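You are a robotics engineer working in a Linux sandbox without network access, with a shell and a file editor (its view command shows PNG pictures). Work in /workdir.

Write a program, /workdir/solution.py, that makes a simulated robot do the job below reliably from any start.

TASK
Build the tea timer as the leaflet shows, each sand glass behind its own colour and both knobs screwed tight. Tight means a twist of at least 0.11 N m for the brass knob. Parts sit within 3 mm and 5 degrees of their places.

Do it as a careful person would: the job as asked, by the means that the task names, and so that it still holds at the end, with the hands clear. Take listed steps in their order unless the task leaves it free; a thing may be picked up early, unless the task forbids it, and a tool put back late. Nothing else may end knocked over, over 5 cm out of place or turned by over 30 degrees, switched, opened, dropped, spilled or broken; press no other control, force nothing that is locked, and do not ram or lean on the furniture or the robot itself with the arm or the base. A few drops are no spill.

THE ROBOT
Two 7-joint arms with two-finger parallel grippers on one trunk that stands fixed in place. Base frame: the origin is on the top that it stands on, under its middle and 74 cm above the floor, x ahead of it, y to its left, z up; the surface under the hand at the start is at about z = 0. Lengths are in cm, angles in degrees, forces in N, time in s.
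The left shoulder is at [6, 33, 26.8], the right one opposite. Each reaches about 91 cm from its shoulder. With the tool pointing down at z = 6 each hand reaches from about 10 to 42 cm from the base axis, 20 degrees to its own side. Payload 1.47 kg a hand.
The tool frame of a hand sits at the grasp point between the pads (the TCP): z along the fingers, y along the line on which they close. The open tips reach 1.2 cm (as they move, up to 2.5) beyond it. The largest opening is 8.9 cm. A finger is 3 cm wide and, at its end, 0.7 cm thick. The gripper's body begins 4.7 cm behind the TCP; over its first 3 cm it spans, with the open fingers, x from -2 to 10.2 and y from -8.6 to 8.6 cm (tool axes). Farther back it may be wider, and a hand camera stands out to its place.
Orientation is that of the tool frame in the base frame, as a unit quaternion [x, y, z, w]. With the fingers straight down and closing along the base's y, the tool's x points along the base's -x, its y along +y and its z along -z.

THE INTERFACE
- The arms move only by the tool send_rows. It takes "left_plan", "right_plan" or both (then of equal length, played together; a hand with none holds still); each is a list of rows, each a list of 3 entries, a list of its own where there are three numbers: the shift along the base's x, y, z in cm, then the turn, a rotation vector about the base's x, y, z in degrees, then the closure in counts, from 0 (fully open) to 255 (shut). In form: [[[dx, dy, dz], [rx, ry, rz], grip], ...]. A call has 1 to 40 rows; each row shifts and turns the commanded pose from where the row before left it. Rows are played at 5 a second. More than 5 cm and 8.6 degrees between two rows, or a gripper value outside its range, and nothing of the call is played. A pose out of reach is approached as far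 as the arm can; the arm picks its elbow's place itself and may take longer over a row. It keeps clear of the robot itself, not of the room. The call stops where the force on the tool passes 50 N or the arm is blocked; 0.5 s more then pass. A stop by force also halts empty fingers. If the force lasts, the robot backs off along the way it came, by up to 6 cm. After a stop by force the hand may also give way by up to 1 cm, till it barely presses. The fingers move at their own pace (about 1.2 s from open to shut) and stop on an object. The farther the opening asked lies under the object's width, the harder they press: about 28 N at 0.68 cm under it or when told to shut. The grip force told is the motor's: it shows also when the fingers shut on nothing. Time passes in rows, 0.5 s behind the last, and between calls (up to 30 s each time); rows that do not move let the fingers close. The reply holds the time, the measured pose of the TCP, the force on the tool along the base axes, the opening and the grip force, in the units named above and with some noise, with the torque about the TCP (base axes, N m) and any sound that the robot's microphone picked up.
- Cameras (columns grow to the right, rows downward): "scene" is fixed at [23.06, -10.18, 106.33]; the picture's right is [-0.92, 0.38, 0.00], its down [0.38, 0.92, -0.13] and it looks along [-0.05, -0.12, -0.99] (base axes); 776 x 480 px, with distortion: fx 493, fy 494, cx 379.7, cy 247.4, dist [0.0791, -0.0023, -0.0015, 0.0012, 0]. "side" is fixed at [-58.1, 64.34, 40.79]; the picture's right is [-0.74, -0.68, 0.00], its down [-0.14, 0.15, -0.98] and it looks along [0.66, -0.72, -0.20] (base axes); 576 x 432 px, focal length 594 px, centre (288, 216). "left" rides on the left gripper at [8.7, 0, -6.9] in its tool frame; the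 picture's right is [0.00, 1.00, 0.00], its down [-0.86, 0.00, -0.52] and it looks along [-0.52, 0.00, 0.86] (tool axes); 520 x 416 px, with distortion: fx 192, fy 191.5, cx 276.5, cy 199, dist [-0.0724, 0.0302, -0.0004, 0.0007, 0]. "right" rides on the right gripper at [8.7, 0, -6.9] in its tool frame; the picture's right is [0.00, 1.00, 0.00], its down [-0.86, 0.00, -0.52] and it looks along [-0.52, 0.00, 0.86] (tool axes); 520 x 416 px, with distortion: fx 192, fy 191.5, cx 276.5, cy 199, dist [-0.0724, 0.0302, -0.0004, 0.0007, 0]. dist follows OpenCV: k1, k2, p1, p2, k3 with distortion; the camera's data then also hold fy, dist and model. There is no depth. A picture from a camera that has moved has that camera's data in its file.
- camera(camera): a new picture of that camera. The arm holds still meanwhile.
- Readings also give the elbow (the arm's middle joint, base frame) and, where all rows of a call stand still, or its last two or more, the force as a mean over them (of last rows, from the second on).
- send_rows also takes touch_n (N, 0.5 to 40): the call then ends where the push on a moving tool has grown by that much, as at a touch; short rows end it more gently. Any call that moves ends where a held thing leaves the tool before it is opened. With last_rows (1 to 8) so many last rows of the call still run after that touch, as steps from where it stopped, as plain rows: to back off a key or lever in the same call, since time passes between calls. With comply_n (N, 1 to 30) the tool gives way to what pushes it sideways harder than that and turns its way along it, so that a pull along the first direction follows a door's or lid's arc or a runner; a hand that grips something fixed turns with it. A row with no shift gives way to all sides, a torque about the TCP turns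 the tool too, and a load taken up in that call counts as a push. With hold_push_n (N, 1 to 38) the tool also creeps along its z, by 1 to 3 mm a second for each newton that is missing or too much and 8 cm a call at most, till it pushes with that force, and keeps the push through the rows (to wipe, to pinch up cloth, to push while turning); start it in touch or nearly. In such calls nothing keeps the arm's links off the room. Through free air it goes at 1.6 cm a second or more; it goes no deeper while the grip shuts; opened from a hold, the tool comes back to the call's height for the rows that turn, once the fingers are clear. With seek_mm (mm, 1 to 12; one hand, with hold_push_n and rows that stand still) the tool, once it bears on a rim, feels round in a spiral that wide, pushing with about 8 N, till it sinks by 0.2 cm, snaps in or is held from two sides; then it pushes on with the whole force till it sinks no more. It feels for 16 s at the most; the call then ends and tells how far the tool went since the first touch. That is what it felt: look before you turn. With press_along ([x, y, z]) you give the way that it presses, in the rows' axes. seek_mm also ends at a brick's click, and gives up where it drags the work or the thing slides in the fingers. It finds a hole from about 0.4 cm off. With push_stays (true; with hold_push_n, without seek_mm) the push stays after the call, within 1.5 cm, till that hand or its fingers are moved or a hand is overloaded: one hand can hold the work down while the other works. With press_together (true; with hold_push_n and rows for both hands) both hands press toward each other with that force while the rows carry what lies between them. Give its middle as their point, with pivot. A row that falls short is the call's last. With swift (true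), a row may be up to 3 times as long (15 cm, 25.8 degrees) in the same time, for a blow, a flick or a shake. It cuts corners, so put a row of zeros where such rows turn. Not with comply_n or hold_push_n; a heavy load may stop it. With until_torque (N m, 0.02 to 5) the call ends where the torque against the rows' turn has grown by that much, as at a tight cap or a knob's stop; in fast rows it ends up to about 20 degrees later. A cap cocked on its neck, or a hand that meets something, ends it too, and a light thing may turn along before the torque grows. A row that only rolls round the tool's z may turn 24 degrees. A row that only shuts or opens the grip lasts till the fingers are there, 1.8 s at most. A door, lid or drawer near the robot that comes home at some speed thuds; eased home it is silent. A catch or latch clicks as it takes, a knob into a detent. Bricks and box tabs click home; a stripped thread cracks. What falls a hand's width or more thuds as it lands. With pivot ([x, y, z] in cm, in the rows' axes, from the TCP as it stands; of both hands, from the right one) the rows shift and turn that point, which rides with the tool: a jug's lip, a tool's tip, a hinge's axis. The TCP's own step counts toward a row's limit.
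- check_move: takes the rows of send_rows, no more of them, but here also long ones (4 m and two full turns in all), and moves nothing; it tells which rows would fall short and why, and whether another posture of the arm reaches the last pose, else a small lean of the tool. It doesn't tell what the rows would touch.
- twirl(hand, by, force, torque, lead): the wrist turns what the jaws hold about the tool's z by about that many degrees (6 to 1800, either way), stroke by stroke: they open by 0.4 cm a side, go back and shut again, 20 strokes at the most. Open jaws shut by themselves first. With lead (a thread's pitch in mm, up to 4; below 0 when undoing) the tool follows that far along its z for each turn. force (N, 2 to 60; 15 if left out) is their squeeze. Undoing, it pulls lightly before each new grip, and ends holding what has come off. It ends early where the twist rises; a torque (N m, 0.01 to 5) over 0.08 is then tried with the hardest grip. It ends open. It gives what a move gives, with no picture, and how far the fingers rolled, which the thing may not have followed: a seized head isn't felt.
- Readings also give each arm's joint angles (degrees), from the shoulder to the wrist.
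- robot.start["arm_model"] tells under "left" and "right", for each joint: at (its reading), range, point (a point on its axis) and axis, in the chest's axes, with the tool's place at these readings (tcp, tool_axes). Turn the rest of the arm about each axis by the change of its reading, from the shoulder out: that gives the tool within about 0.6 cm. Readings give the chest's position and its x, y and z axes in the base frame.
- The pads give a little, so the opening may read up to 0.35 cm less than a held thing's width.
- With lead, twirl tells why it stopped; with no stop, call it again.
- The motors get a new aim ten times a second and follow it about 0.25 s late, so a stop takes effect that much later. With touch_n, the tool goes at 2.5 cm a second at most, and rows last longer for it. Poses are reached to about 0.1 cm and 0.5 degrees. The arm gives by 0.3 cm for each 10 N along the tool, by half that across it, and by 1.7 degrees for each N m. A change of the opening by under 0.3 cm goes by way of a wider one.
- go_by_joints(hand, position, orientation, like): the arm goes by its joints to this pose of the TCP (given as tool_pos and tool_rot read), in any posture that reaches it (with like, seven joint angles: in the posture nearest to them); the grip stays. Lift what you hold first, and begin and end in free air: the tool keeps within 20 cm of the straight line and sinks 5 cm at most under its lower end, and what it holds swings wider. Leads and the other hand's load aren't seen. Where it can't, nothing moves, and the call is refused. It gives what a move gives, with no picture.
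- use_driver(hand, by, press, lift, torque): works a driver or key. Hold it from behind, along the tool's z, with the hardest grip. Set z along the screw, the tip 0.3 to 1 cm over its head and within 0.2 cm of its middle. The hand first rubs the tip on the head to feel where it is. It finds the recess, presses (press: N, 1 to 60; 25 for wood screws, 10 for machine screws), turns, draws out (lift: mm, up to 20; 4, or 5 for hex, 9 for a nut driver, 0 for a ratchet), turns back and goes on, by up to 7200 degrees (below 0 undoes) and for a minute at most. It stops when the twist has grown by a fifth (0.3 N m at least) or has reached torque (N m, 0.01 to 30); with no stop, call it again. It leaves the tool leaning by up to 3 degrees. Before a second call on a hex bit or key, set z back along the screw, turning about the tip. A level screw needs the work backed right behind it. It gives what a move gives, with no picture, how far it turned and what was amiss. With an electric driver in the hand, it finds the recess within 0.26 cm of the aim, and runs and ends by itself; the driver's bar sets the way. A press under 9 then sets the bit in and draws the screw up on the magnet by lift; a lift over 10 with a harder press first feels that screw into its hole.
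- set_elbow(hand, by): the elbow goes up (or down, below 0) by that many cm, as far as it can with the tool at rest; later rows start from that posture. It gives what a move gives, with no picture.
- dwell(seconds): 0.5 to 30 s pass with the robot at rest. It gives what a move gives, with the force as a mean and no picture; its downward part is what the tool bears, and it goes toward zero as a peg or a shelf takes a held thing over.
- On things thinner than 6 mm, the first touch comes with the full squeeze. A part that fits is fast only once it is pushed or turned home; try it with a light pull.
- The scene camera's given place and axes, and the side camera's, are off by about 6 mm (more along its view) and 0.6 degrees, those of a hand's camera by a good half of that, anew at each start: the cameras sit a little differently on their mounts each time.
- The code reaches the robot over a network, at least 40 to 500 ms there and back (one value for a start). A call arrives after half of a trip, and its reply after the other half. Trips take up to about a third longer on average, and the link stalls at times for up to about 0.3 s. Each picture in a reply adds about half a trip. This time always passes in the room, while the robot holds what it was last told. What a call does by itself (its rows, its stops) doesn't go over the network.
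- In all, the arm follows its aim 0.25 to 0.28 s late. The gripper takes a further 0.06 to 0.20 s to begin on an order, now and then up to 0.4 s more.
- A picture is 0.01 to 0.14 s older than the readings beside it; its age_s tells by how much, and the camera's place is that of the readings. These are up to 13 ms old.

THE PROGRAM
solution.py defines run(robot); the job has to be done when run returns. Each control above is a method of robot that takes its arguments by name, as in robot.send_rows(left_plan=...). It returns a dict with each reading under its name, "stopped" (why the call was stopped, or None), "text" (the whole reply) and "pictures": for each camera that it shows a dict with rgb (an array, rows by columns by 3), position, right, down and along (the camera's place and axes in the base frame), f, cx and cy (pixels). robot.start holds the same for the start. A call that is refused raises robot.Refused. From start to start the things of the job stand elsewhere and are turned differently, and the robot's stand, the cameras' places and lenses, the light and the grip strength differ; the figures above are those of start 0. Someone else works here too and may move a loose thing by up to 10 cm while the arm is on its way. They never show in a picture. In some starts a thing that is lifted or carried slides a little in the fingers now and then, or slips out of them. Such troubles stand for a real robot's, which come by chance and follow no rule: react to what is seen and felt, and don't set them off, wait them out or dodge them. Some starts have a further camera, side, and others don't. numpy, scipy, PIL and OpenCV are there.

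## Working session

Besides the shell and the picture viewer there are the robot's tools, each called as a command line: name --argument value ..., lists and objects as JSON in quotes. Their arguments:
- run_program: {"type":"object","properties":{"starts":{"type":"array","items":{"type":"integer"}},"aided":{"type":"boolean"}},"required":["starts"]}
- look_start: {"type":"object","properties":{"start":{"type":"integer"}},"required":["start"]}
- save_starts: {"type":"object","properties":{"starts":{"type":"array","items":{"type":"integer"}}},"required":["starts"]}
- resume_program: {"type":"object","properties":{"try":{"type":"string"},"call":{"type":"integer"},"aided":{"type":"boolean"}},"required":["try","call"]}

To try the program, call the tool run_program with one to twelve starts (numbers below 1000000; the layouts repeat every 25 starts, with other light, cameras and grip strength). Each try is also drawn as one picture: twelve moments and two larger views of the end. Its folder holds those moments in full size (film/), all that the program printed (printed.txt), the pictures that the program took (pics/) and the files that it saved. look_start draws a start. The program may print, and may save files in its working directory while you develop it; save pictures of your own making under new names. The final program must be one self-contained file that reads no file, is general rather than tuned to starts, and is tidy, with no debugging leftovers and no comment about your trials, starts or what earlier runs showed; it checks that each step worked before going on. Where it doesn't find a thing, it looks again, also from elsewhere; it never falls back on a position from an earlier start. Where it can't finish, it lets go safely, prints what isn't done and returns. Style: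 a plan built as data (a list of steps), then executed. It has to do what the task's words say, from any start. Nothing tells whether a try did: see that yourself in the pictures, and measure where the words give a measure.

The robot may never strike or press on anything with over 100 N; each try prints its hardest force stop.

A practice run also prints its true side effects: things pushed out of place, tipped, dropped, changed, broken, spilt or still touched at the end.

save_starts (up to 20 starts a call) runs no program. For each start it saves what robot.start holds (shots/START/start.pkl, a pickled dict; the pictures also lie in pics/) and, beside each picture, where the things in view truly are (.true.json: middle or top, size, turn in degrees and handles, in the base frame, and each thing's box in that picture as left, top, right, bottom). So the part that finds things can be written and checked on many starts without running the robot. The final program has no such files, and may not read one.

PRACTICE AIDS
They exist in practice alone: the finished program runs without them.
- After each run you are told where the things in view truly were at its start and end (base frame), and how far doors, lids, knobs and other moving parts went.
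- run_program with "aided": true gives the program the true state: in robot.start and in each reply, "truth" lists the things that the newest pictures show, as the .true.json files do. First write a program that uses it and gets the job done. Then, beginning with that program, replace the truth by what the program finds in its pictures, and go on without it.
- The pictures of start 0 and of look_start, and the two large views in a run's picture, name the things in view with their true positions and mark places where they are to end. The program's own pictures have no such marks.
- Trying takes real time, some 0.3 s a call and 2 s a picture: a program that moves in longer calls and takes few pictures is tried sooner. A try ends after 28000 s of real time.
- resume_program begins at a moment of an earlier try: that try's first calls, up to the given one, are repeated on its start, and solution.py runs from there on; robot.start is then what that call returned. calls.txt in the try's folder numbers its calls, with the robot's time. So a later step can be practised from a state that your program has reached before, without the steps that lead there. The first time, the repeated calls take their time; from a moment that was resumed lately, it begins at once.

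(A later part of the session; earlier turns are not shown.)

```bash
cd /workdir && ls -la . src dev && cat src/10_geometry.py src/20_kinematics.py
```

```text
.:
total 68
drwxr-xr-x  8 agent agent  4096 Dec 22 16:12 .
drwxr-xr-x 22 root  root   4096 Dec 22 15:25 ..
drwxr-xr-x  2 agent agent  4096 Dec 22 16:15 dev
drwxr-xr-x  2 agent agent  4096 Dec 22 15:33 pics
drwxr-xr-x 12 agent agent  4096 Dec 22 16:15 runs
drwxr-xr-x 32 agent agent  4096 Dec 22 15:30 shots
-rw-r--r--  1 agent agent   498 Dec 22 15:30 show.py
-rw-r--r--  1 agent agent   876 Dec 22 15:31 show2.py
-rw-r--r--  1 agent agent 26129 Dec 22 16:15 solution.py
drwxr-xr-x  2 agent agent  4096 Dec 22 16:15 src
drwxr-xr-x  3 agent agent  4096 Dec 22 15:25 start0

dev:
total 60
drwxr-xr-x 2 agent agent 4096 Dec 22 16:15 .
drwxr-xr-x 8 agent agent 4096 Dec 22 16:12 ..
-rw-r--r-- 1 agent agent 2566 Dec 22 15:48 exp4.py
-rw-r--r-- 1 agent agent 1268 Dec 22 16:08 exp5.py
-rw-r--r-- 1 agent agent 6128 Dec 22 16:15 exp6.py
-rw-r--r-- 1 agent agent 2926 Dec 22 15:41 fit0.py
-rw-r--r-- 1 agent agent 1261 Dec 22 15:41 fit1.py
-rw-r--r-- 1 agent agent 2062 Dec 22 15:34 kin.py
-rw-r--r-- 1 agent agent 2177 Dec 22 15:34 lib0.py
-rw-r--r-- 1 agent agent  647 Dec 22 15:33 reach0.py
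-rw-r--r-- 1 agent agent 1789 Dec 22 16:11 sph.py
-rw-r--r-- 1 agent agent 1414 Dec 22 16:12 t1.py
-rw-r--r-- 1 agent agent 2351 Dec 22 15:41 vis0.py
-rw-r--r-- 1 agent agent  573 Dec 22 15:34 zero.py

src:
total 32
drwxr-xr-x 2 agent agent  4096 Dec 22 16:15 .
drwxr-xr-x 8 agent agent  4096 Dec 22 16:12 ..
-rw-r--r-- 1 agent agent  3503 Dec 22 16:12 10_geometry.py
-rw-r--r-- 1 agent agent  5641 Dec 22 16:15 20_kinematics.py
-rw-r--r-- 1 agent agent 10857 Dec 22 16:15 30_motion.py
"""Builds the tea timer: three sand glasses, two spindles, the top bar and two brass knobs.

Lengths are in cm, angles in degrees, forces in N; places are in the robot's base frame.
"""
import math
from collections import namedtuple

import cv2
import numpy as np
from scipy.optimize import least_squares
from scipy.spatial.transform import Rotation

# ---------------------------------------------------------------------------- geometry

X, Y, Z = np.eye(3)


class Trouble(Exception):
    """A step didn't go as it should."""


def rot_z(angle):
    a = np.radians(np.asarray(angle, float))
    m = np.zeros(a.shape + (3, 3))
    m[..., 0, 0] = m[..., 1, 1] = np.cos(a)
    m[..., 1, 0], m[..., 0, 1], m[..., 2, 2] = np.sin(a), -np.sin(a), 1
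    return m


def rot_y(angle):
    a = np.radians(np.asarray(angle, float))
    m = np.zeros(a.shape + (3, 3))
    m[..., 0, 0] = m[..., 2, 2] = np.cos(a)
    m[..., 0, 2], m[..., 2, 0], m[..., 1, 1] = np.sin(a), -np.sin(a), 1
    return m


def rot_vec(vector):
    return cv2.Rodrigues(np.radians(np.asarray(vector, float)))[0]


def turn_of(matrix):
    return Rotation.from_matrix(matrix).as_rotvec(degrees=True)


def wrap(angle):
    return (np.asarray(angle) + 180) % 360 - 180


def norm(vectors):
    return np.linalg.norm(vectors, axis=-1)


def unit(vectors):
    return vectors / np.maximum(norm(vectors), 1e-9)[..., None]


def heading(vector):
    return math.degrees(math.atan2(vector[1], vector[0]))


def pointing_down(yaw):
    """The tool's axes with the fingers down and the camera's side toward this heading."""
    return rot_z(yaw) @ np.diag([1.0, -1.0, -1.0])


class Pose:
    """A place p and axes r; a @ b chains two poses and a(points) maps points."""

    def __init__(self, p=(0, 0, 0), r=None):
        self.p = np.array(p, float)
        self.r = np.eye(3) if r is None else np.array(r, float)

    def __matmul__(self, other):
        return Pose(self(other.p), self.r @ other.r)

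    def __call__(self, points):
        return np.asarray(points, float) @ self.r.T + self.p

    def inv(self):
        return Pose(-self.p @ self.r, self.r.T)

    def shifted(self, by):
        return Pose(self.p + by, self.r)

    def at_height(self, z):
        return Pose([self.p[0], self.p[1], z], self.r)

    @property
    def yaw(self):
        return heading(self.r[:, 0])

    @property
    def tilt(self):
        return math.degrees(math.acos(np.clip(self.r[2, 2], -1, 1)))


def flat_pose(x, y, yaw=0.0, z=0.0):
    return Pose([x, y, z], rot_z(yaw))


Box = namedtuple("Box", "pose half rounding")


def box(pose, middle, half, rounding=0.0):
    return Box(pose @ Pose(middle), np.array(half, float), rounding)


def gap_to_boxes(centres, radii, boxes):
    """The least gap between spheres (on the last axis but one) and some boxes."""
    least = np.full(centres.shape[:-2], 99.0)
    for b in boxes:
        out = np.abs((centres - b.pose.p) @ b.pose.r) - b.half
        gap = norm(np.maximum(out, 0)) + np.minimum(out.max(-1), 0) - b.rounding - radii
        least = np.minimum(least, gap.min(-1))
    return least


def gap_between(centres, radii, others, other_radii):
    """The least gap between two sets of spheres."""
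    gap = norm(centres[..., :, None, :] - others[..., None, :, :]) - radii[:, None] - other_radii
    return gap.min((-1, -2))


def beads(start, end, radius, count):
    """A row of spheres, each as x, y, z, radius."""
    return [[*point, radius] for point in np.linspace(start, end, count)]


# ---------------------------------------------------------------------------- the arms' build

SHOULDER = {"left": np.array([6, 33, 26.8]), "right": np.array([6, -33, 26.8])}
JOINT_SIGN = {"left": np.array([-1, 1, -1, 1, -1, 1, -1.0]), "right": np.ones(7)}
JOINT_MIN = np.array([-175, -116, -175, -3, -175, -95, -175.0])
JOINT_MAX = np.array([175, 118, 175, 181, 175, 178, 175.0])
UPPER_ARM = np.array([5.25, 0, 29.3])
FOREARM = np.array([-7.75, 0, 34.25])
WRIST_TO_TCP = np.array([-7.6, 0, 24.68])

COLUMN = np.array(beads([0, 0, -26], [0, 0, -18], 5.8, 4) + beads([0, 0, -15], [0, 0, 0], 4.9, 6))
# Spheres round the moving links: (0 shoulder, 1 elbow or 2 wrist; the joint they follow; spheres).
LINKS = [
    (0, 1, np.array(beads([0, 7.5, 0], [0, 7.5, 9], 5, 3) + beads([0, 3.5, 14], [0, 0, 19], 5, 2))),
    (1, 2, np.array(beads([-3, 0, -5], [0, 0, 0], 4.8, 2))),
    (1, 3, np.array(beads([0, -6.5, 0], [-6, -6, 7], 4.8, 3) + beads([-7.75, -1, 11], [-7.75, 0, 21], 4.5, 3))),
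    (2, 4, np.array(beads([0, 2, -9], [0, 5.5, 0], 4, 3))),
    (2, 5, np.array([[0, 0, 0, 4.2]] + beads([-7.6, 0, 0], [-7.6, 0, 9.5], 4.1, 4))),
]
LINK_RADII = np.concatenate([spheres[:, 3] for _, _, spheres in LINKS])
SHOULDER_SPHERES, FOREARM_SPHERES, WRIST_SPHERES = slice(0, 5), slice(10, 14), slice(13, None)


def chain(hand, joints):
    """For any array of joint readings: shoulder, elbow, wrist and TCP, and the axes after each joint."""
    q = np.asarray(joints, float) * JOINT_SIGN[hand]
    axes = [rot_z(q[..., 0])]
    for i in range(1, 7):
        axes.append(axes[-1] @ (rot_y(q[..., i]) if i % 2 else rot_z(q[..., i] + 180 * (i == 6))))
    elbow = SHOULDER[hand] + axes[2] @ UPPER_ARM
    wrist = elbow + axes[3] @ FOREARM
    return [SHOULDER[hand] + 0 * elbow, elbow, wrist, wrist + axes[5] @ WRIST_TO_TCP], axes


def tool_pose(hand, joints):
    points, axes = chain(hand, joints)
    return Pose(points[3], axes[6])


def postures(hand, pose):
    """The joint readings that reach a pose, for every few degrees of the last joint."""
    q7 = np.arange(-168, 169, 6.0)
    r6 = pose.r @ rot_z(-180 - q7)
    seen = np.einsum("nji,nj->ni", r6, SHOULDER[hand] - pose.p + r6 @ WRIST_TO_TCP)
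    a, b = norm(UPPER_ARM), norm(FOREARM)
    bend = (norm(seen) ** 2 - a * a - b * b) / (2 * a * b)
    q4 = np.degrees(np.arccos(np.clip(bend, -1, 1)) + math.acos(UPPER_ARM @ FOREARM / (a * b)))
    back = -(FOREARM + rot_y(-q4) @ UPPER_ARM)
    sine = -seen[:, 1] / np.where(np.abs(back[:, 0]) < 1e-6, 1e-6, back[:, 0])
    real = (np.abs(bend) < 1) & (np.abs(sine) <= 1)
    roll = np.degrees(np.arcsin(np.clip(sine, -1, 1)))
    found = []
    for q5 in (roll, wrap(180 - roll)):
        q6 = wrap(np.degrees(np.arctan2(back[:, 0] * np.cos(np.radians(q5)), back[:, 2])
                             - np.arctan2(seen[:, 0], seen[:, 2])))
        r3 = r6 @ rot_y(-q6) @ rot_z(-q5) @ rot_y(-q4)
        q1 = np.degrees(np.arctan2(r3[:, 1, 2], r3[:, 0, 2]))
        q2 = np.degrees(np.arccos(np.clip(r3[:, 2, 2], -1, 1)))
        q3 = np.degrees(np.arctan2(r3[:, 2, 1], -r3[:, 2, 0]))
        found.append(np.stack([q1, q2, q3, q4, q5, q6, q7], 1)[real])
        found.append(np.stack([wrap(q1 + 180), -q2, wrap(q3 + 180), q4, q5, q6, q7], 1)[real])
    joints = np.vstack(found) * JOINT_SIGN[hand]
    return joints[joint_room(joints) > 0]


def joint_room(joints):
    return np.minimum(joints - JOINT_MIN, JOINT_MAX - joints).min(-1)


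def follow(hand, joints, places, turns):
    """Where postures end up when their tools move on to nearby poses with the least joint motion."""
    for _ in range(3):
        points, axes = chain(hand, joints)
        columns = []
        for i, at in enumerate((0, 0, 0, 1, 2, 2, 3)):
            axis = axes[i][:, :, 1 if i % 2 else 2] * JOINT_SIGN[hand][i]
            columns.append(np.hstack([np.cross(axis, points[3] - points[at]), 20 * axis]))
        jacobian = np.stack(columns, -1)
        miss = np.hstack([places - points[3], 20 * np.radians(turn_of(turns @ axes[6].swapaxes(1, 2)))])
        square = jacobian @ jacobian.swapaxes(1, 2) + 0.05 * np.eye(6)
        joints = joints + np.degrees(jacobian.swapaxes(1, 2) @ np.linalg.solve(square, miss[..., None]))[..., 0]
    return joints, norm(places - chain(hand, joints)[0][3])


def finger_reach(gap):
    """How far the finger tips stand out beyond the TCP at this opening."""
    return float(np.interp(gap, [0, 2, 4, 5.5, 7, 8.9], [2.4, 2.5, 2.4, 2.2, 1.85, 1.2]))


def hand_spheres(gap):
    """Spheres round the gripper and its camera, in the tool's frame."""
    half, tip = gap / 2, finger_reach(gap)
    side = beads([-1.15, half + 0.33, tip - 0.35], [1.15, half + 0.33, tip - 0.35], 0.36, 5)
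    for up in (1.4, 2.3, 3.2, 4.1):
        side += beads([-0.9, half + 0.63, tip - up], [0.9, half + 0.63, tip - up], 0.65, 3)
    side += beads([0, half + 1.2, tip - 4.9], [0, 4.4 + 0.75 * half, -3.4 - 0.75 * half], 1.0, 4)
    side += [[0, 2.7, -7, 2.5], [0, 0.9, -7, 2.5], [0, 1.7, -10, 3.1], [0, 0.6, -13, 3.6]]
    side += beads([-4.4, 0.6, -8.5], [-4.4, 0.6, -10.5], 1.5, 2)
    side = np.array(side)
    camera = beads([4, 0, -11.8], [7.3, 0, -9.7], 1.0, 3) + [[9.3, 0, -8.2, 2.0]]
    return np.vstack([side, side * [1, -1, 1, 1], camera])


def arm_spheres(hand, joints, at_tool):
    """The centres of the links' spheres and of the spheres given in the tool's frame."""
    points, axes = chain(hand, joints)
    links = [points[at][..., None, :] + spheres[:, :3] @ axes[i].swapaxes(-1, -2) for at, i, spheres in LINKS]
    return np.concatenate(links, -2), points[3][..., None, :] + at_tool[:, :3] @ axes[6].swapaxes(-1, -2)
```

```bash
cd /workdir && cat src/30_motion.py dev/exp6.py
```

```text
# ---------------------------------------------------------------------------- moving an arm

SELF_GAP, ARM_GAP, LINK_GAP, TRAVEL_GAP = 2.3, 4.0, 2.0, 2.5
MAST = [
    box(Pose(), [0, 0, 2], [0, 0, 1], 5.0),
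    box(Pose(), [-1, 0, 9.5], [7.5, 2, 2], 1.5),
    box(Pose([0, 0, 10], rot_y(-10)), [0, 0, 38], [0, 0, 38], 3.5),
]

# A way to act at a spot: the tool's pose there, how far above it the hand starts, and what it costs.
Option = namedtuple("Option", "pose rise cost note", defaults=(0.0, None))
Stance = namedtuple("Stance", "cost arm option joints")


class Arm:
    """One arm: its readings, the pose it was last told, and moves that keep clear of the room."""

    def __init__(self, cell, hand):
        self.cell, self.hand = cell, hand
        self.aim = self.pose
        self.closure = 0
        self.load = np.zeros((0, 4))
        self.random = np.random.default_rng(0)

    def reading(self, name):
        return np.array(self.cell.readings[f"{self.hand}_{name}"], float)

    @property
    def pose(self):
        return Pose(self.reading("tool_pos"), Rotation.from_quat(self.reading("tool_rot")).as_matrix())

    @property
    def joints(self):
        return self.reading("joint angles")

    @property
    def gap(self):
        return float(self.reading("finger_gap"))

    @property
    def other(self):
        return self.cell.arms["left" if self.hand == "right" else "right"]

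    def spheres(self):
        """Centres and radii of spheres round the whole arm as it stands."""
        hand = hand_spheres(self.gap)
        links, at_tool = arm_spheres(self.hand, self.joints, hand)
        return (np.vstack([COLUMN[:, :3] + SHOULDER[self.hand], links, at_tool]),
                np.concatenate([COLUMN[:, 3], LINK_RADII, hand[:, 3]]))

    # ---- straight moves

    def rows(self, goals, step, turn_step=8.0):
        rows, at = [], self.aim
        for goal in goals:
            shift, turn = goal.p - at.p, turn_of(goal.r @ at.r.T)
            count = max(1, math.ceil(norm(shift) / step), math.ceil(norm(turn) / turn_step))
            rows += [[(shift / count).tolist(), (turn / count).tolist(), self.closure]] * count
            at = goal
        return rows

    def move(self, *goals, step=3.0, turn_step=8.0, **options):
        """Moves the tool straight through the goals; tells whether a touch or twist ended the move."""
        rows = self.rows(goals, step, turn_step)
        line = [self.aim, *goals][-2:]
        for first in range(0, len(rows), 40):
            reply = self.cell.call("send_rows", **{f"{self.hand}_plan": rows[first:first + 40]}, **options)
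            if reply["stopped"] or "out of reach" in reply["text"]:
                self.aim = self.pose
                if "as much as was asked" not in (reply["stopped"] or ""):
                    raise Trouble(f"the {self.hand} arm's move ended early: {reply['stopped'] or 'out of reach'}")
                along = unit(line[1].p - line[0].p)
                on_line = line[0].p + along * (along @ (self.aim.p - line[0].p))
                if norm(on_line - self.aim.p) < 0.2 and norm(turn_of(line[0].r @ line[1].r.T)) < 0.1:
                    self.aim = Pose(on_line, line[1].r)
                return True
        self.aim = goals[-1]
        return False

    def can_move(self, *goals):
        rows = self.rows(goals, step=100, turn_step=90)
        return "fall short" not in self.cell.call("check_move", **{f"{self.hand}_plan": rows})["text"]

    def set_gap(self, gap):
        closure = int(np.clip(round(255 * (1 - gap / 8.89)), 0, 255))
        if closure != self.closure or (closure < 255 and abs(self.gap - gap) > 0.3):
            self.closure = closure
            self.cell.call("send_rows", **{f"{self.hand}_plan": [[[0, 0, 0], [0, 0, 0], closure]]})

    # ---- clearance

    def own_gap(self, links, at_tool, radii):
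        """The gap between the wrist and hand on one side and the columns, shoulder and forearm on the other."""
        far = np.concatenate([links[..., WRIST_SPHERES, :], at_tool], -2)
        far_radii = np.concatenate([LINK_RADII[WRIST_SPHERES], radii])
        gaps = [gap_between(far, far_radii, COLUMN[:, :3] + at, COLUMN[:, 3]) for at in SHOULDER.values()]
        gaps.append(gap_between(far, far_radii, links[..., SHOULDER_SPHERES, :], LINK_RADII[SHOULDER_SPHERES]))
        gaps.append(gap_between(at_tool, radii, links[..., FOREARM_SPHERES, :], LINK_RADII[FOREARM_SPHERES]))
        gaps.append(gap_to_boxes(far, far_radii, MAST))
        return np.min(gaps, 0)

    def wall_gap(self, centres, radii):
        low, high = self.cell.side_limits()
        return np.minimum(centres[..., 1] - radii - low, high - centres[..., 1] - radii).min(-1)

    def travel_gaps(self, joints, boxes):
        """How much more room than needed these postures leave: to itself, the room, the other arm, the walls."""
        hand = np.vstack([hand_spheres(self.gap), self.load])
        hand = hand[(hand[:, 3] > 0.7) | (np.arange(len(hand)) % 4 == 0)]
        links, at_tool = arm_spheres(self.hand, joints, hand)
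        whole, radii = np.concatenate([links, at_tool], -2), np.concatenate([LINK_RADII, hand[:, 3]])
        return np.stack([self.own_gap(links, at_tool, hand[:, 3]) - SELF_GAP - 0.7,
                         gap_to_boxes(whole, radii, boxes + MAST) - TRAVEL_GAP,
                         gap_between(whole, radii, *self.other.spheres()) - ARM_GAP,
                         self.wall_gap(whole, radii)], -1)

    # ---- choosing a posture

    def stances(self, options, gap, boxes, roll=0):
        """The ways in which this arm can carry out the options, each with its best posture at the start."""
        hand = hand_spheres(gap)
        coarse = hand[hand[:, 3] > 0.7]
        found = []
        for option in options:
            heights = np.linspace(0, option.rise, 5)
            swept = option.pose(hand[:, :3]) + np.linspace(0, option.rise, 16)[:, None, None] * Z
            hand_gap = gap_to_boxes(swept, hand[:, 3], boxes).min()
            joints = postures(self.hand, option.pose)
            if hand_gap < 0.05 or not len(joints):
                continue
            cost = self.posture_cost(joints, roll) + np.abs(joints - self.joints).max(1) / 150
            order = np.argsort(cost)
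            upright = np.abs(joints[order, 4]) < 90
            order = np.concatenate([order[upright][:10:2], order[~upright][:10:2]])
            joints, cost = joints[order], cost[order]
            worst = np.zeros(len(joints))
            for height in heights:
                joints, miss = follow(self.hand, joints, option.pose.p + height * Z, option.pose.r)
                links, at_tool = arm_spheres(self.hand, joints, coarse)
                spare = np.min([self.own_gap(links, at_tool, coarse[:, 3]) - SELF_GAP,
                                gap_to_boxes(links, LINK_RADII, boxes + MAST) - LINK_GAP,
                                self.wall_gap(links, LINK_RADII) + 2,
                                (joint_room(joints) - 3) / 3, (joints[:, 3] - 40) / 5], 0)
                worst = np.maximum(worst, np.where((spare < 0) | (miss > 0.1), np.inf, np.maximum(2.5 - spare, 0)))
            cost = cost + 1.5 * worst + option.cost + 6 * max(0.0, 0.8 - hand_gap)
            best = int(np.argmin(cost))
            if np.isfinite(cost[best]):
                found.append(Stance(float(cost[best]), self, option, joints[best]))
        return sorted(found, key=lambda stance: stance.cost)

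    def posture_cost(self, joints, roll):
        points, axes = chain(self.hand, joints)
        return (4 * axes[3][:, 2, 1] ** 2 + (joints[:, 2] / 90) ** 2 + 0.7 * (np.abs(joints[:, 4]) > 90)
                + np.maximum(42 - points[1][:, 2], 0) / 5 + np.maximum(np.abs(joints[:, 6]) + roll - 155, 0) / 8)

    # ---- going by the joints

    def route(self, goal):
        """Postures that lead to the goal by straight joint moves with room to spare, or None."""
        start, boxes = self.joints, self.cell.boxes()
        allowed = np.minimum(self.travel_gaps(np.array([start, goal]), boxes).min(0) - 0.3, 0)

        def clear(a, b):
            steps = np.linspace(a, b, int(np.abs(b - a).max() / 5) + 3)
            return bool((self.travel_gaps(steps, boxes) >= allowed).all())

        if clear(start, goal):
            return [goal]
        ends = []
        for joints in (start, goal):
            pose, raised = tool_pose(self.hand, joints), joints[None]
            outward = (pose.p - SHOULDER[self.hand]) * [1, 1, 0]
            shift = max(38 - pose.p[2], 0) * Z + unit(outward) * np.clip(norm(outward), 28, 50) - outward
            for part in np.linspace(0.2, 1, 5):
                raised, _ = follow(self.hand, raised, pose.p + part * shift, pose.r)
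            ends.append(raised[0] if joint_room(raised[0]) > 2 and clear(joints, raised[0]) else joints)
        for attempt in range(200):
            via = ends[0] + self.random.uniform(0, 1, 7) * (ends[1] - ends[0])
            via = np.clip(via + self.random.normal(0, attempt / 5, 7), JOINT_MIN + 5, JOINT_MAX - 5)
            path = [start, *ends, goal] if attempt == 0 else [start, ends[0], via, ends[1], goal]
            if all(clear(a, b) for a, b in zip(path[1:-2], path[2:-1])):
                for i in range(len(path) - 2, 0, -1):
                    if clear(path[i - 1], path[i + 1]):
                        del path[i]
                return path[1:]
        return None

    def legs(self, a, b):
        """Cuts a joint move into legs along which the tool keeps near the straight line."""
        track = chain(self.hand, np.linspace(a, b, 15))[0][3]
        if (norm(track - np.linspace(track[0], track[-1], 15)).max() < 14
                and track[:, 2].min() > min(track[0, 2], track[-1, 2]) - 3):
            return [b]
        return self.legs(a, (a + b) / 2) + self.legs((a + b) / 2, b)

    def travel(self, joints, pose=None):
        """Goes through free air to a posture; tells whether it got there."""
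        path = self.route(joints)
        if path is None:
            return False
        legs = [leg for a, b in zip([self.joints] + path, path) for leg in self.legs(a, b)]
        for leg in legs:
            goal = pose if pose is not None and leg is legs[-1] else tool_pose(self.hand, leg)
            try:
                reply = self.cell.call("go_by_joints", hand=self.hand, position=goal.p.tolist(),
                                       orientation=Rotation.from_matrix(goal.r).as_quat().tolist(),
                                       like=leg.tolist())
            except self.cell.robot.Refused:
                return False
            self.aim = goal if norm(goal.p - self.pose.p) < 0.2 else self.pose
            if reply["stopped"]:
                raise Trouble(f"the {self.hand} arm was stopped on its way: {reply['stopped']}")
        return True


import time
np.set_printoptions(precision=1,suppress=True,linewidth=200)
class Cell:
    def __init__(s,robot):
        s.robot=robot;s.readings=robot.start;s.T={};s.held=None;s.n=0;s.rel=None;s.upd(robot.start,'start');s.arms={h:Arm(s,h) for h in SHOULDER}
    def upd(s,r,what):
        seen=set()
        L=sorted(r.get('truth',[]),key=lambda t:min([norm(np.array(t['centre'])-u['centre']) for u in s.T.values() if u['name']==t['name']]+[999]))
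        for t in L:
            ks=[k for k in s.T if s.T[k]['name']==t['name'] and k not in seen]
            cnt=sum(u['name']==t['name'] for u in s.T.values());mx=2 if t['name'] in('spindle','brass knob') else 1
            k=min(ks,key=lambda k:norm(np.array(t['centre'])-s.T[k]['centre'])*(0.001 if s.held and k==s.held[1] else 1)) if ks else None
            if k is None or (cnt<mx and not s.held and norm(np.array(t['centre'])-s.T[k]['centre'])>3): k=t['name']+str(cnt);s.T[k]=t
            seen.add(k)
            if s.held and s.held[1]==k:
                rel=s.arms[s.held[0]].pose.inv()(t['centre'])
                if s.rel is not None and norm(rel-s.rel)>.22: print(s.n,s.readings['time_s'],what,'INHAND',k,s.rel,'->',rel,t['centre'],t['tilt'],'gap',s.arms[s.held[0]].gap);s.rel=rel
                if s.rel is None: s.rel=rel
            elif norm(np.array(t['centre'])-s.T[k]['centre'])>.3: print(s.n,s.readings['time_s'],what,'MOVED',k,s.T[k]['centre'],s.T[k]['yaw'],'->',t['centre'],t['yaw'],t['tilt'],'L',s.readings['left_tool_pos'],'R',s.readings['right_tool_pos'])
            s.T[k]=t
    def call(s,name,**k):
        s.n+=1
        try: r=getattr(s.robot,name)(**k)
        except s.robot.Refused as e: print(s.n,'REFUSED',name,e,k);raise
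        if 'left_tool_pos' in r: s.readings=r
        extra=[l for l in r['text'].split('\n') if not l.startswith(('left_','right_','time_s','chest','left joints allow','right joints allow','taken','every row')) and 'as much as' not in l]
        if extra: print(s.n,name,extra)
        if name=='go_by_joints':
            d=np.array(r[k['hand']+'_joint angles'])-k['like']
            if abs(d).max()>12: print(s.n,'POSTURE',np.array(k['like']),d)
        s.upd(r,name);return r
    def P(s,k): t=s.T[k];return flat_pose(*t['centre'][:2],t['yaw'])
    def side_limits(s):
        y=s.T['timer base0']['centre'][1];return min(y-64,-47),max(y+64,47)
    def boxes(s,skip=()):
        B=[box(Pose(),[0,0,-50],[200,200,50])]
        for k,t in s.T.items():
            if k in skip or (s.held and s.held[1]==k): continue
            P=s.P(k);z0,z1=t['foot_top_z'];n=t['name']
            if 'base' in n: B+=[box(P,[0,0,1.1],[9.8,3.6,1.1])]+[box(P,[x,.6,6.2],[0,0,6.2],.3) for x in(-8,8)]
            elif 'leaflet' in n: B+=[box(P@Pose([0,-9.65,0],rot_vec([-27,0,0])),[0,3,14.85],[21,3,14.85],.3)]
            elif 'board' in n: B+=[box(P,[0,0,.45],[t['size'][0]/2,t['size'][1]/2,.45])]
            elif 'bar' in n: B+=[box(P,[0,0,(z0+z1)/2],[9.8,1.7,.4])]
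            else: r=t['size'][0]/2;B+=[box(P,[0,0,(z0+z1)/2],[0,0,max(0,(z1-z0)/2-r*.7)],r)]
        return B
def park(a):
    lo,hi=a.cell.side_limits();sg=1 if a.hand=='left' else -1;y=np.clip(sg*62,lo+12,hi-12);p=[6+math.sqrt(31**2-(y-sg*33)**2),y,36]
    st=a.stances([Option(Pose(p,pointing_down(w)),0) for w in range(0,360,30)],a.gap,a.cell.boxes())
    if not any(a.travel(x.joints,x.option.pose) for x in st[:4]): print('NO PARK',a.hand,len(st))
def run(robot):
    c=Cell(robot)
    for a in c.arms.values(): park(a)
    for n in ('scene','left','right'): c.call('camera',camera=n)
    cur=None
    for k,x,dz,gap,ze in (('green sand glass0',-4,-.5,3.6,11.2),('red sand glass0',0,-.5,3.6,11.2),('yellow sand glass0',4,-.5,3.6,11.2),('spindle0',-8,-.2,3.2,10.5),('spindle1',8,-.2,3.2,10.5),('top bar0',0,1.5,4.6,13),('brass knob0',-8,.9,3.4,15),('brass knob1',8,.9,3.4,15)):
      try:
        if k not in c.T: print('unseen',k);continue
        t0=time.time();t=c.T[k];P=c.P(k);z=t['foot_top_z'][1]+dz
        if 'bar' in k: O=[Option(Pose(P([d,0,z]),pointing_down(P.yaw+w)),22,abs(d),d*(1 if w==0 else -1)) for w in(0,180) for d in (0,1.3,-1.3,2.6,-2.6)]
        else: O=[Option(Pose(P([0,0,z]),pointing_down(w)),26-z) for w in range(0,360,15)]
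        B=c.P('timer base0');O2=[Option(Pose(B([x,.6,ze]),pointing_down(B.yaw+w)),26-ze) for w in ((0,180) if 'bar' in k else range(0,360,15))]
        S={h:(a.stances(O,gap,c.boxes([k])),a.stances(O2,gap-.6,c.boxes([k]))) for h,a in c.arms.items()}
        cost={h:(v[0][0].cost if v[0] else 99,v[1][0].cost if v[1] else 99) for h,v in S.items()}
        h=min(cost,key=lambda h:sum(cost[h])+(1.5 if h=='left' else 0)+(1 if cur and h!=cur else 0));a=c.arms[h]
        if max(cost[h])>5: print(k,{h:np.round(v,1) for h,v in cost.items()},round(time.time()-t0,1))
        if sum(cost[h])>90: continue
        if cur and cur!=h: park(c.arms[cur])
        cur=h;a.set_gap(gap)
        def take(L):
            for st in L[:4]:
                if a.travel(st.joints,st.option.pose.shifted(st.option.rise*Z)) and a.can_move(st.option.pose): return st
                print('  stance failed',k,st.joints)
            raise Trouble('no stance')
        st=take(S[h][0]);a.move(st.option.pose.shifted(5*Z))
        g=st.option.pose
        if norm(c.P(k).p-P.p)>.3: print('target moved',k);a.move(g.at_height(26));continue
        a.move(g,step=1.5);a.set_gap(0);c.held=(h,k);c.rel=None;c.upd(c.readings,'');a.move(g.shifted(3*Z),step=1);a.move(g.at_height(26))
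        a.load=np.array(beads([-8.5,0,2],[8.5,0,2],1.8,7) if 'bar' in k else beads([0,0,0],[0,0,z-1.9],1.1,5))
        take(a.stances(O2,gap-.6,c.boxes([k])));a.move(a.aim.shifted(-2*Z));a.move(a.aim.shifted(2*Z))
        if a.gap>.5:
            take([st]);a.move(g.shifted(3.5*Z));a.move(g,step=.5,touch_n=12)
            if a.pose.p[2]>g.p[2]+.4: print('not back',k,a.pose.p[2]-g.p[2])
        c.held=None;a.load=np.zeros((0,4));a.set_gap(gap);a.move(a.aim.at_height(26))
      except Trouble as e:
        print('TROUBLE',k,e);c.call('dwell',seconds=2);c.held=None;a.load=np.zeros((0,4));a.set_gap(gap);a.move(a.aim.at_height(26))
    print('end')
```

```bash
cd /workdir && cat dev/vis0.py dev/lib0.py; cat dev/fit1.py; ls runs; cat shots/0/all.json | head -c 5000
```

```text
import numpy as np, cv2, pickle, glob
from scipy.spatial.transform import Rotation as Rot
from scipy.optimize import least_squares
from scipy.ndimage import map_coordinates
np.set_printoptions(precision=3,suppress=True,linewidth=170)
class View:
    def __init__(s,pic,name=''):
        s.name=name; s.rgb=pic['rgb']; s.img=pic['rgb'].astype(np.float32)
        A=np.array([pic['right'],pic['down'],pic['along']]).T; u,_,v=np.linalg.svd(A); s.R0=u@v; s.p0=np.array(pic['position'],float)
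        s.f=np.array([pic['f'],pic.get('fy',pic['f'])]); s.c=np.array([pic['cx'],pic['cy']]); s.d=np.array(pic.get('dist',np.zeros(5)),float)
        s.set(np.zeros(6))
    def set(s,e):
        s.R=s.R0@Rot.from_rotvec(np.radians(e[3:6])).as_matrix(); s.p=s.p0+s.R0@e[:3]; return s
    def proj(s,P):
        Q=(np.asarray(P,float)-s.p)@s.R; z=np.maximum(Q[...,2],1e-3); x=Q[...,0]/z; y=Q[...,1]/z; r=x*x+y*y
        k1,k2,p1,p2,k3=s.d; g=1+r*(k1+r*(k2+r*k3))
        return np.stack([x*g+2*p1*x*y+p2*(r+2*x*x),y*g+p1*(r+2*y*y)+2*p2*x*y],-1)*s.f+s.c
    def ray(s,uv):
        K=np.array([[s.f[0],0,s.c[0]],[0,s.f[1],s.c[1]],[0,0,1]])
        n=cv2.undistortPointsIter(np.array(uv,float).reshape(-1,1,2),K,s.d,None,None,(3,30,1e-6))[:,0]
        d=np.c_[n,np.ones(len(n))]@s.R.T; return d/np.linalg.norm(d,axis=1)[:,None]
    def sample(s,uv):
        uv=uv.astype(np.float32); return cv2.remap(s.img,uv[...,0],uv[...,1],cv2.INTER_CUBIC)
    def plane(s,o,u,v,a,b,res):
        A,B=np.meshgrid(np.arange(a[0],a[1],res),np.arange(b[1],b[0],-res))
        return np.clip(s.sample(s.proj(np.array(o)+A[...,None]*u+B[...,None]*v)),0,255).astype(np.uint8)
def load(run):
    out=[]
    for f in sorted(glob.glob(f'/workdir/runs/{run}/p*.pkl')):
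        p=pickle.load(open(f,'rb')); (n,pic),=p['pictures'].items(); v=View(pic,n); v.tag=p['tag']; v.last=p['last']; v.truth=p.get('truth'); out.append(v)
    return out
def grid(im,a,b,res,step=1):
    im=np.ascontiguousarray(im[:,:,::-1])
    for x in np.arange(np.ceil(a[0]),a[1],step):
        X=int(round((x-a[0])/res)); cv2.putText(im,'%g'%x,(X-4,10),0,0.35,(255,0,0))
        for y in np.arange(np.ceil(b[0]),b[1],step): cv2.circle(im,(X,int(round((b[1]-y)/res))),1,(255,0,0),-1)
    for y in np.arange(np.ceil(b[0]),b[1],step): cv2.putText(im,'%g'%y,(0,int(round((b[1]-y)/res))+3),0,0.35,(255,0,0))
    return im
import numpy as np, pickle, json, math
from scipy.spatial.transform import Rotation as Rot
DOWN=Rot.from_quat([0,1,0,0])
def ori(yaw,pitch=0,roll=0):
    # yaw: direction (deg) of tool x (camera side) in base; pitch about tool y
    return Rot.from_euler('z',yaw-180,degrees=True)*DOWN*Rot.from_euler('y',pitch,degrees=True)*Rot.from_euler('x',roll,degrees=True)
class R:
    def __init__(s,robot):
        s.r=robot; s.last=robot.start; s.grip={'left':0,'right':0}; s.n=0; s.log=[]
    def pos(s,h): return np.array(s.last[h+'_tool_pos'],float)
    def rot(s,h): return Rot.from_quat(s.last[h+'_tool_rot'])
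    def send(s,h,rows,**k):
        s.last=s.r.send_rows(**{h+'_plan':rows},**k)
        if s.last['stopped']: print('STOP',s.last['stopped'])
        return s.last
    def go(s,h,p,q=None,step=3.,g=None,**k):
        if g is not None: s.grip[h]=g
        d=np.array(p,float)-s.pos(h)
        w=np.zeros(3) if q is None else (q*s.rot(h).inv()).as_rotvec(degrees=True)
        n=int(max(1,math.ceil(np.linalg.norm(d)/step),math.ceil(np.linalg.norm(w)/8)))
        rows=[[list(map(float,d/n)),list(map(float,w/n)),s.grip[h]]]*n
        for i in range(0,n,40): s.send(h,rows[i:i+40],**k)
        return s.last
    def pic(s,c,tag=''):
        r=s.r.camera(camera=c)
        d={k:v for k,v in r.items()}
        d['tag']=tag; d['last']={k:v for k,v in s.last.items() if k!='pictures'}
        pickle.dump(d,open(f'p{s.n:03d}.pkl','wb')); s.n+=1
        return r
    def st(s,h,tag=''):
        L=s.last; extra=[l for l in L['text'].split('\n') if not l.startswith(('left_','right_','time_s','chest','left joints allow','right joints allow'))]
        print(tag,'t',L['time_s'],L[h+'_tool_pos'],'q',L[h+'_joint angles'],'F',L[h+'_contact_force'],'M',L[h+'_moment'],'gap',L[h+'_finger_gap'],L[h+'_grip_force'],extra)
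    def gj(s,h,p,R,like=None):
        try:
            k={} if like is None else {'like':[float(x) for x in like]}
            s.last=s.r.go_by_joints(hand=h,position=[float(x) for x in p],orientation=[float(x) for x in Rot.from_matrix(R).as_quat()],**k)
            return True
        except s.r.Refused as e:
            print('REFUSED',e); return False
import sys;sys.path.insert(0,'/workdir/dev')
from fit0 import *
import fit0
def place(P,pose,vec=False):
    Q=(Rot.from_rotvec(np.radians([pose[4],pose[5],0]))*Rot.from_euler('z',pose[2],degrees=True)).apply(P);return Q if vec else Q+[pose[0],pose[1],pose[3]]
fit0.place=place
g=np.array([2,.6,1.115,-1.65,1.75,.5,4,9.79,3.58]);P0=model(g)[0]
for h in ('left','right'):
  for tilt in (0,1):
    V=[v for i,v in enumerate(load('005_start20')) if v.tag=='base' and i<36 and v.name==h]
    x=np.r_[22.9,-13,-64.5,0,0,0,np.zeros(6)]
    for it,rng in enumerate((5,4,3,2,1.5,1.5)):
        M=[measure(v.set(x[6:]),g,x[:6],rng) for v in V];x0=x.copy()
        def res(x):
            P=place(P0,x[:6]);return np.concatenate([((v.set(x[6:]).proj(P)-m)*n).sum(1)[ok] for v,(m,n,ok) in zip(V,M)]+[x[4:6]*(0 if tilt else 1000)])
        r=least_squares(res,x,loss='soft_l1',f_scale=max(.3,rng/4),max_nfev=25);x=r.x
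    print(h,x,np.median(abs(res(x))));print('  sd',.2*np.sqrt(np.diag(np.linalg.inv(r.jac.T@r.jac))))
  for v in V:
        m,n,ok=measure(v.set(x[6:]),g,x[:6],1.5)
        r=least_squares(lambda p:((v.proj(place(P0,np.r_[p,x[4:6]]))-m)*n).sum(1)[ok],x[:4],loss='cauchy',f_scale=.3)
        print('    ',r.x-x[:4],ok.sum(),np.median(abs(r.fun)).round(2))
003_start0
004_start4
005_start20
006_start20
007_start20
008_start20
009_start10
009_start2
009_start4
009_start7
[{"name": "timer base", "centre": [22.0, -17.9, 6.3], "size": [19.6, 7.2, 12.6], "yaw": -36.0, "tilt": 0, "foot_top_z": [0.0, 12.6], "box": [248, 227, 287, 314]}, {"name": "green sand glass", "centre": [19.4, 1.7, 6.0], "size": [2.1, 2.1, 10.2], "yaw": 177.0, "tilt": 0, "foot_top_z": [0.9, 11.2], "box": [198, 266, 212, 321]}, {"name": "red sand glass", "centre": [27.6, 6.8, 6.0], "size": [2.1, 2.1, 10.2], "yaw": 177.0, "tilt": 0, "foot_top_z": [0.9, 11.2], "box": [145, 263, 160, 317]}, {"name": "yellow sand glass", "centre": [20.0, 12.7, 6.0], "size": [2.1, 2.1, 10.2], "yaw": 177.0, "tilt": 0, "foot_top_z": [0.9, 11.2], "box": [141, 279, 158, 339]}, {"name": "top bar", "centre": [23.3, -42.8, 2.5], "size": [19.6, 3.4, 0.8], "yaw": -96.0, "tilt": 0, "foot_top_z": [2.1, 2.9], "box": [312, 250, 358, 269]}, {"name": "spindle", "centre": [35.9, -38.1, 5.2], "size": [1.7, 1.6, 8.6], "yaw": 174.0, "tilt": 0, "foot_top_z": [0.9, 9.6], "box": [286, 224, 293, 260]}, {"name": "spindle", "centre": [34.6, -50.1, 5.2], "size": [1.7, 1.6, 8.6], "yaw": 174.0, "tilt": 0, "foot_top_z": [0.9, 9.6], "box": [321, 217, 328, 251]}, {"name": "brass knob", "centre": [30.1, -32.8, 1.9], "size": [2.1, 2.1, 1.9], "yaw": -131.0, "tilt": 0, "foot_top_z": [0.9, 2.8]}, {"name": "brass knob", "centre": [28.5, -44.9, 1.9], "size": [2.1, 2.1, 1.9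], "yaw": 156.0, "tilt": 0, "foot_top_z": [0.9, 2.8], "box": [326, 251, 335, 258]}, {"name": "tea timer leaflet", "centre": [53.8, -14.2, 13.3], "size": [42.0, 19.3, 26.5], "yaw": -90.0, "tilt": 0, "foot_top_z": [0.0, 26.5], "box": [58, 149, 257, 301]}, {"name": "sand glass board", "centre": [23.2, 7.0, 0.9], "size": [19.0, 16.0, 1.7], "yaw": -93.0, "tilt": 0, "foot_top_z": [0.0, 1.7], "box": [112, 302, 239, 361]}, {"name": "spindle board", "centre": [29.3, -43.5, 1.5], "size": [22.0, 19.0, 3.0], "yaw": -96.0, "tilt": 0, "foot_top_z": [0.0, 3.0], "box": [265, 245, 358, 281]}]
```

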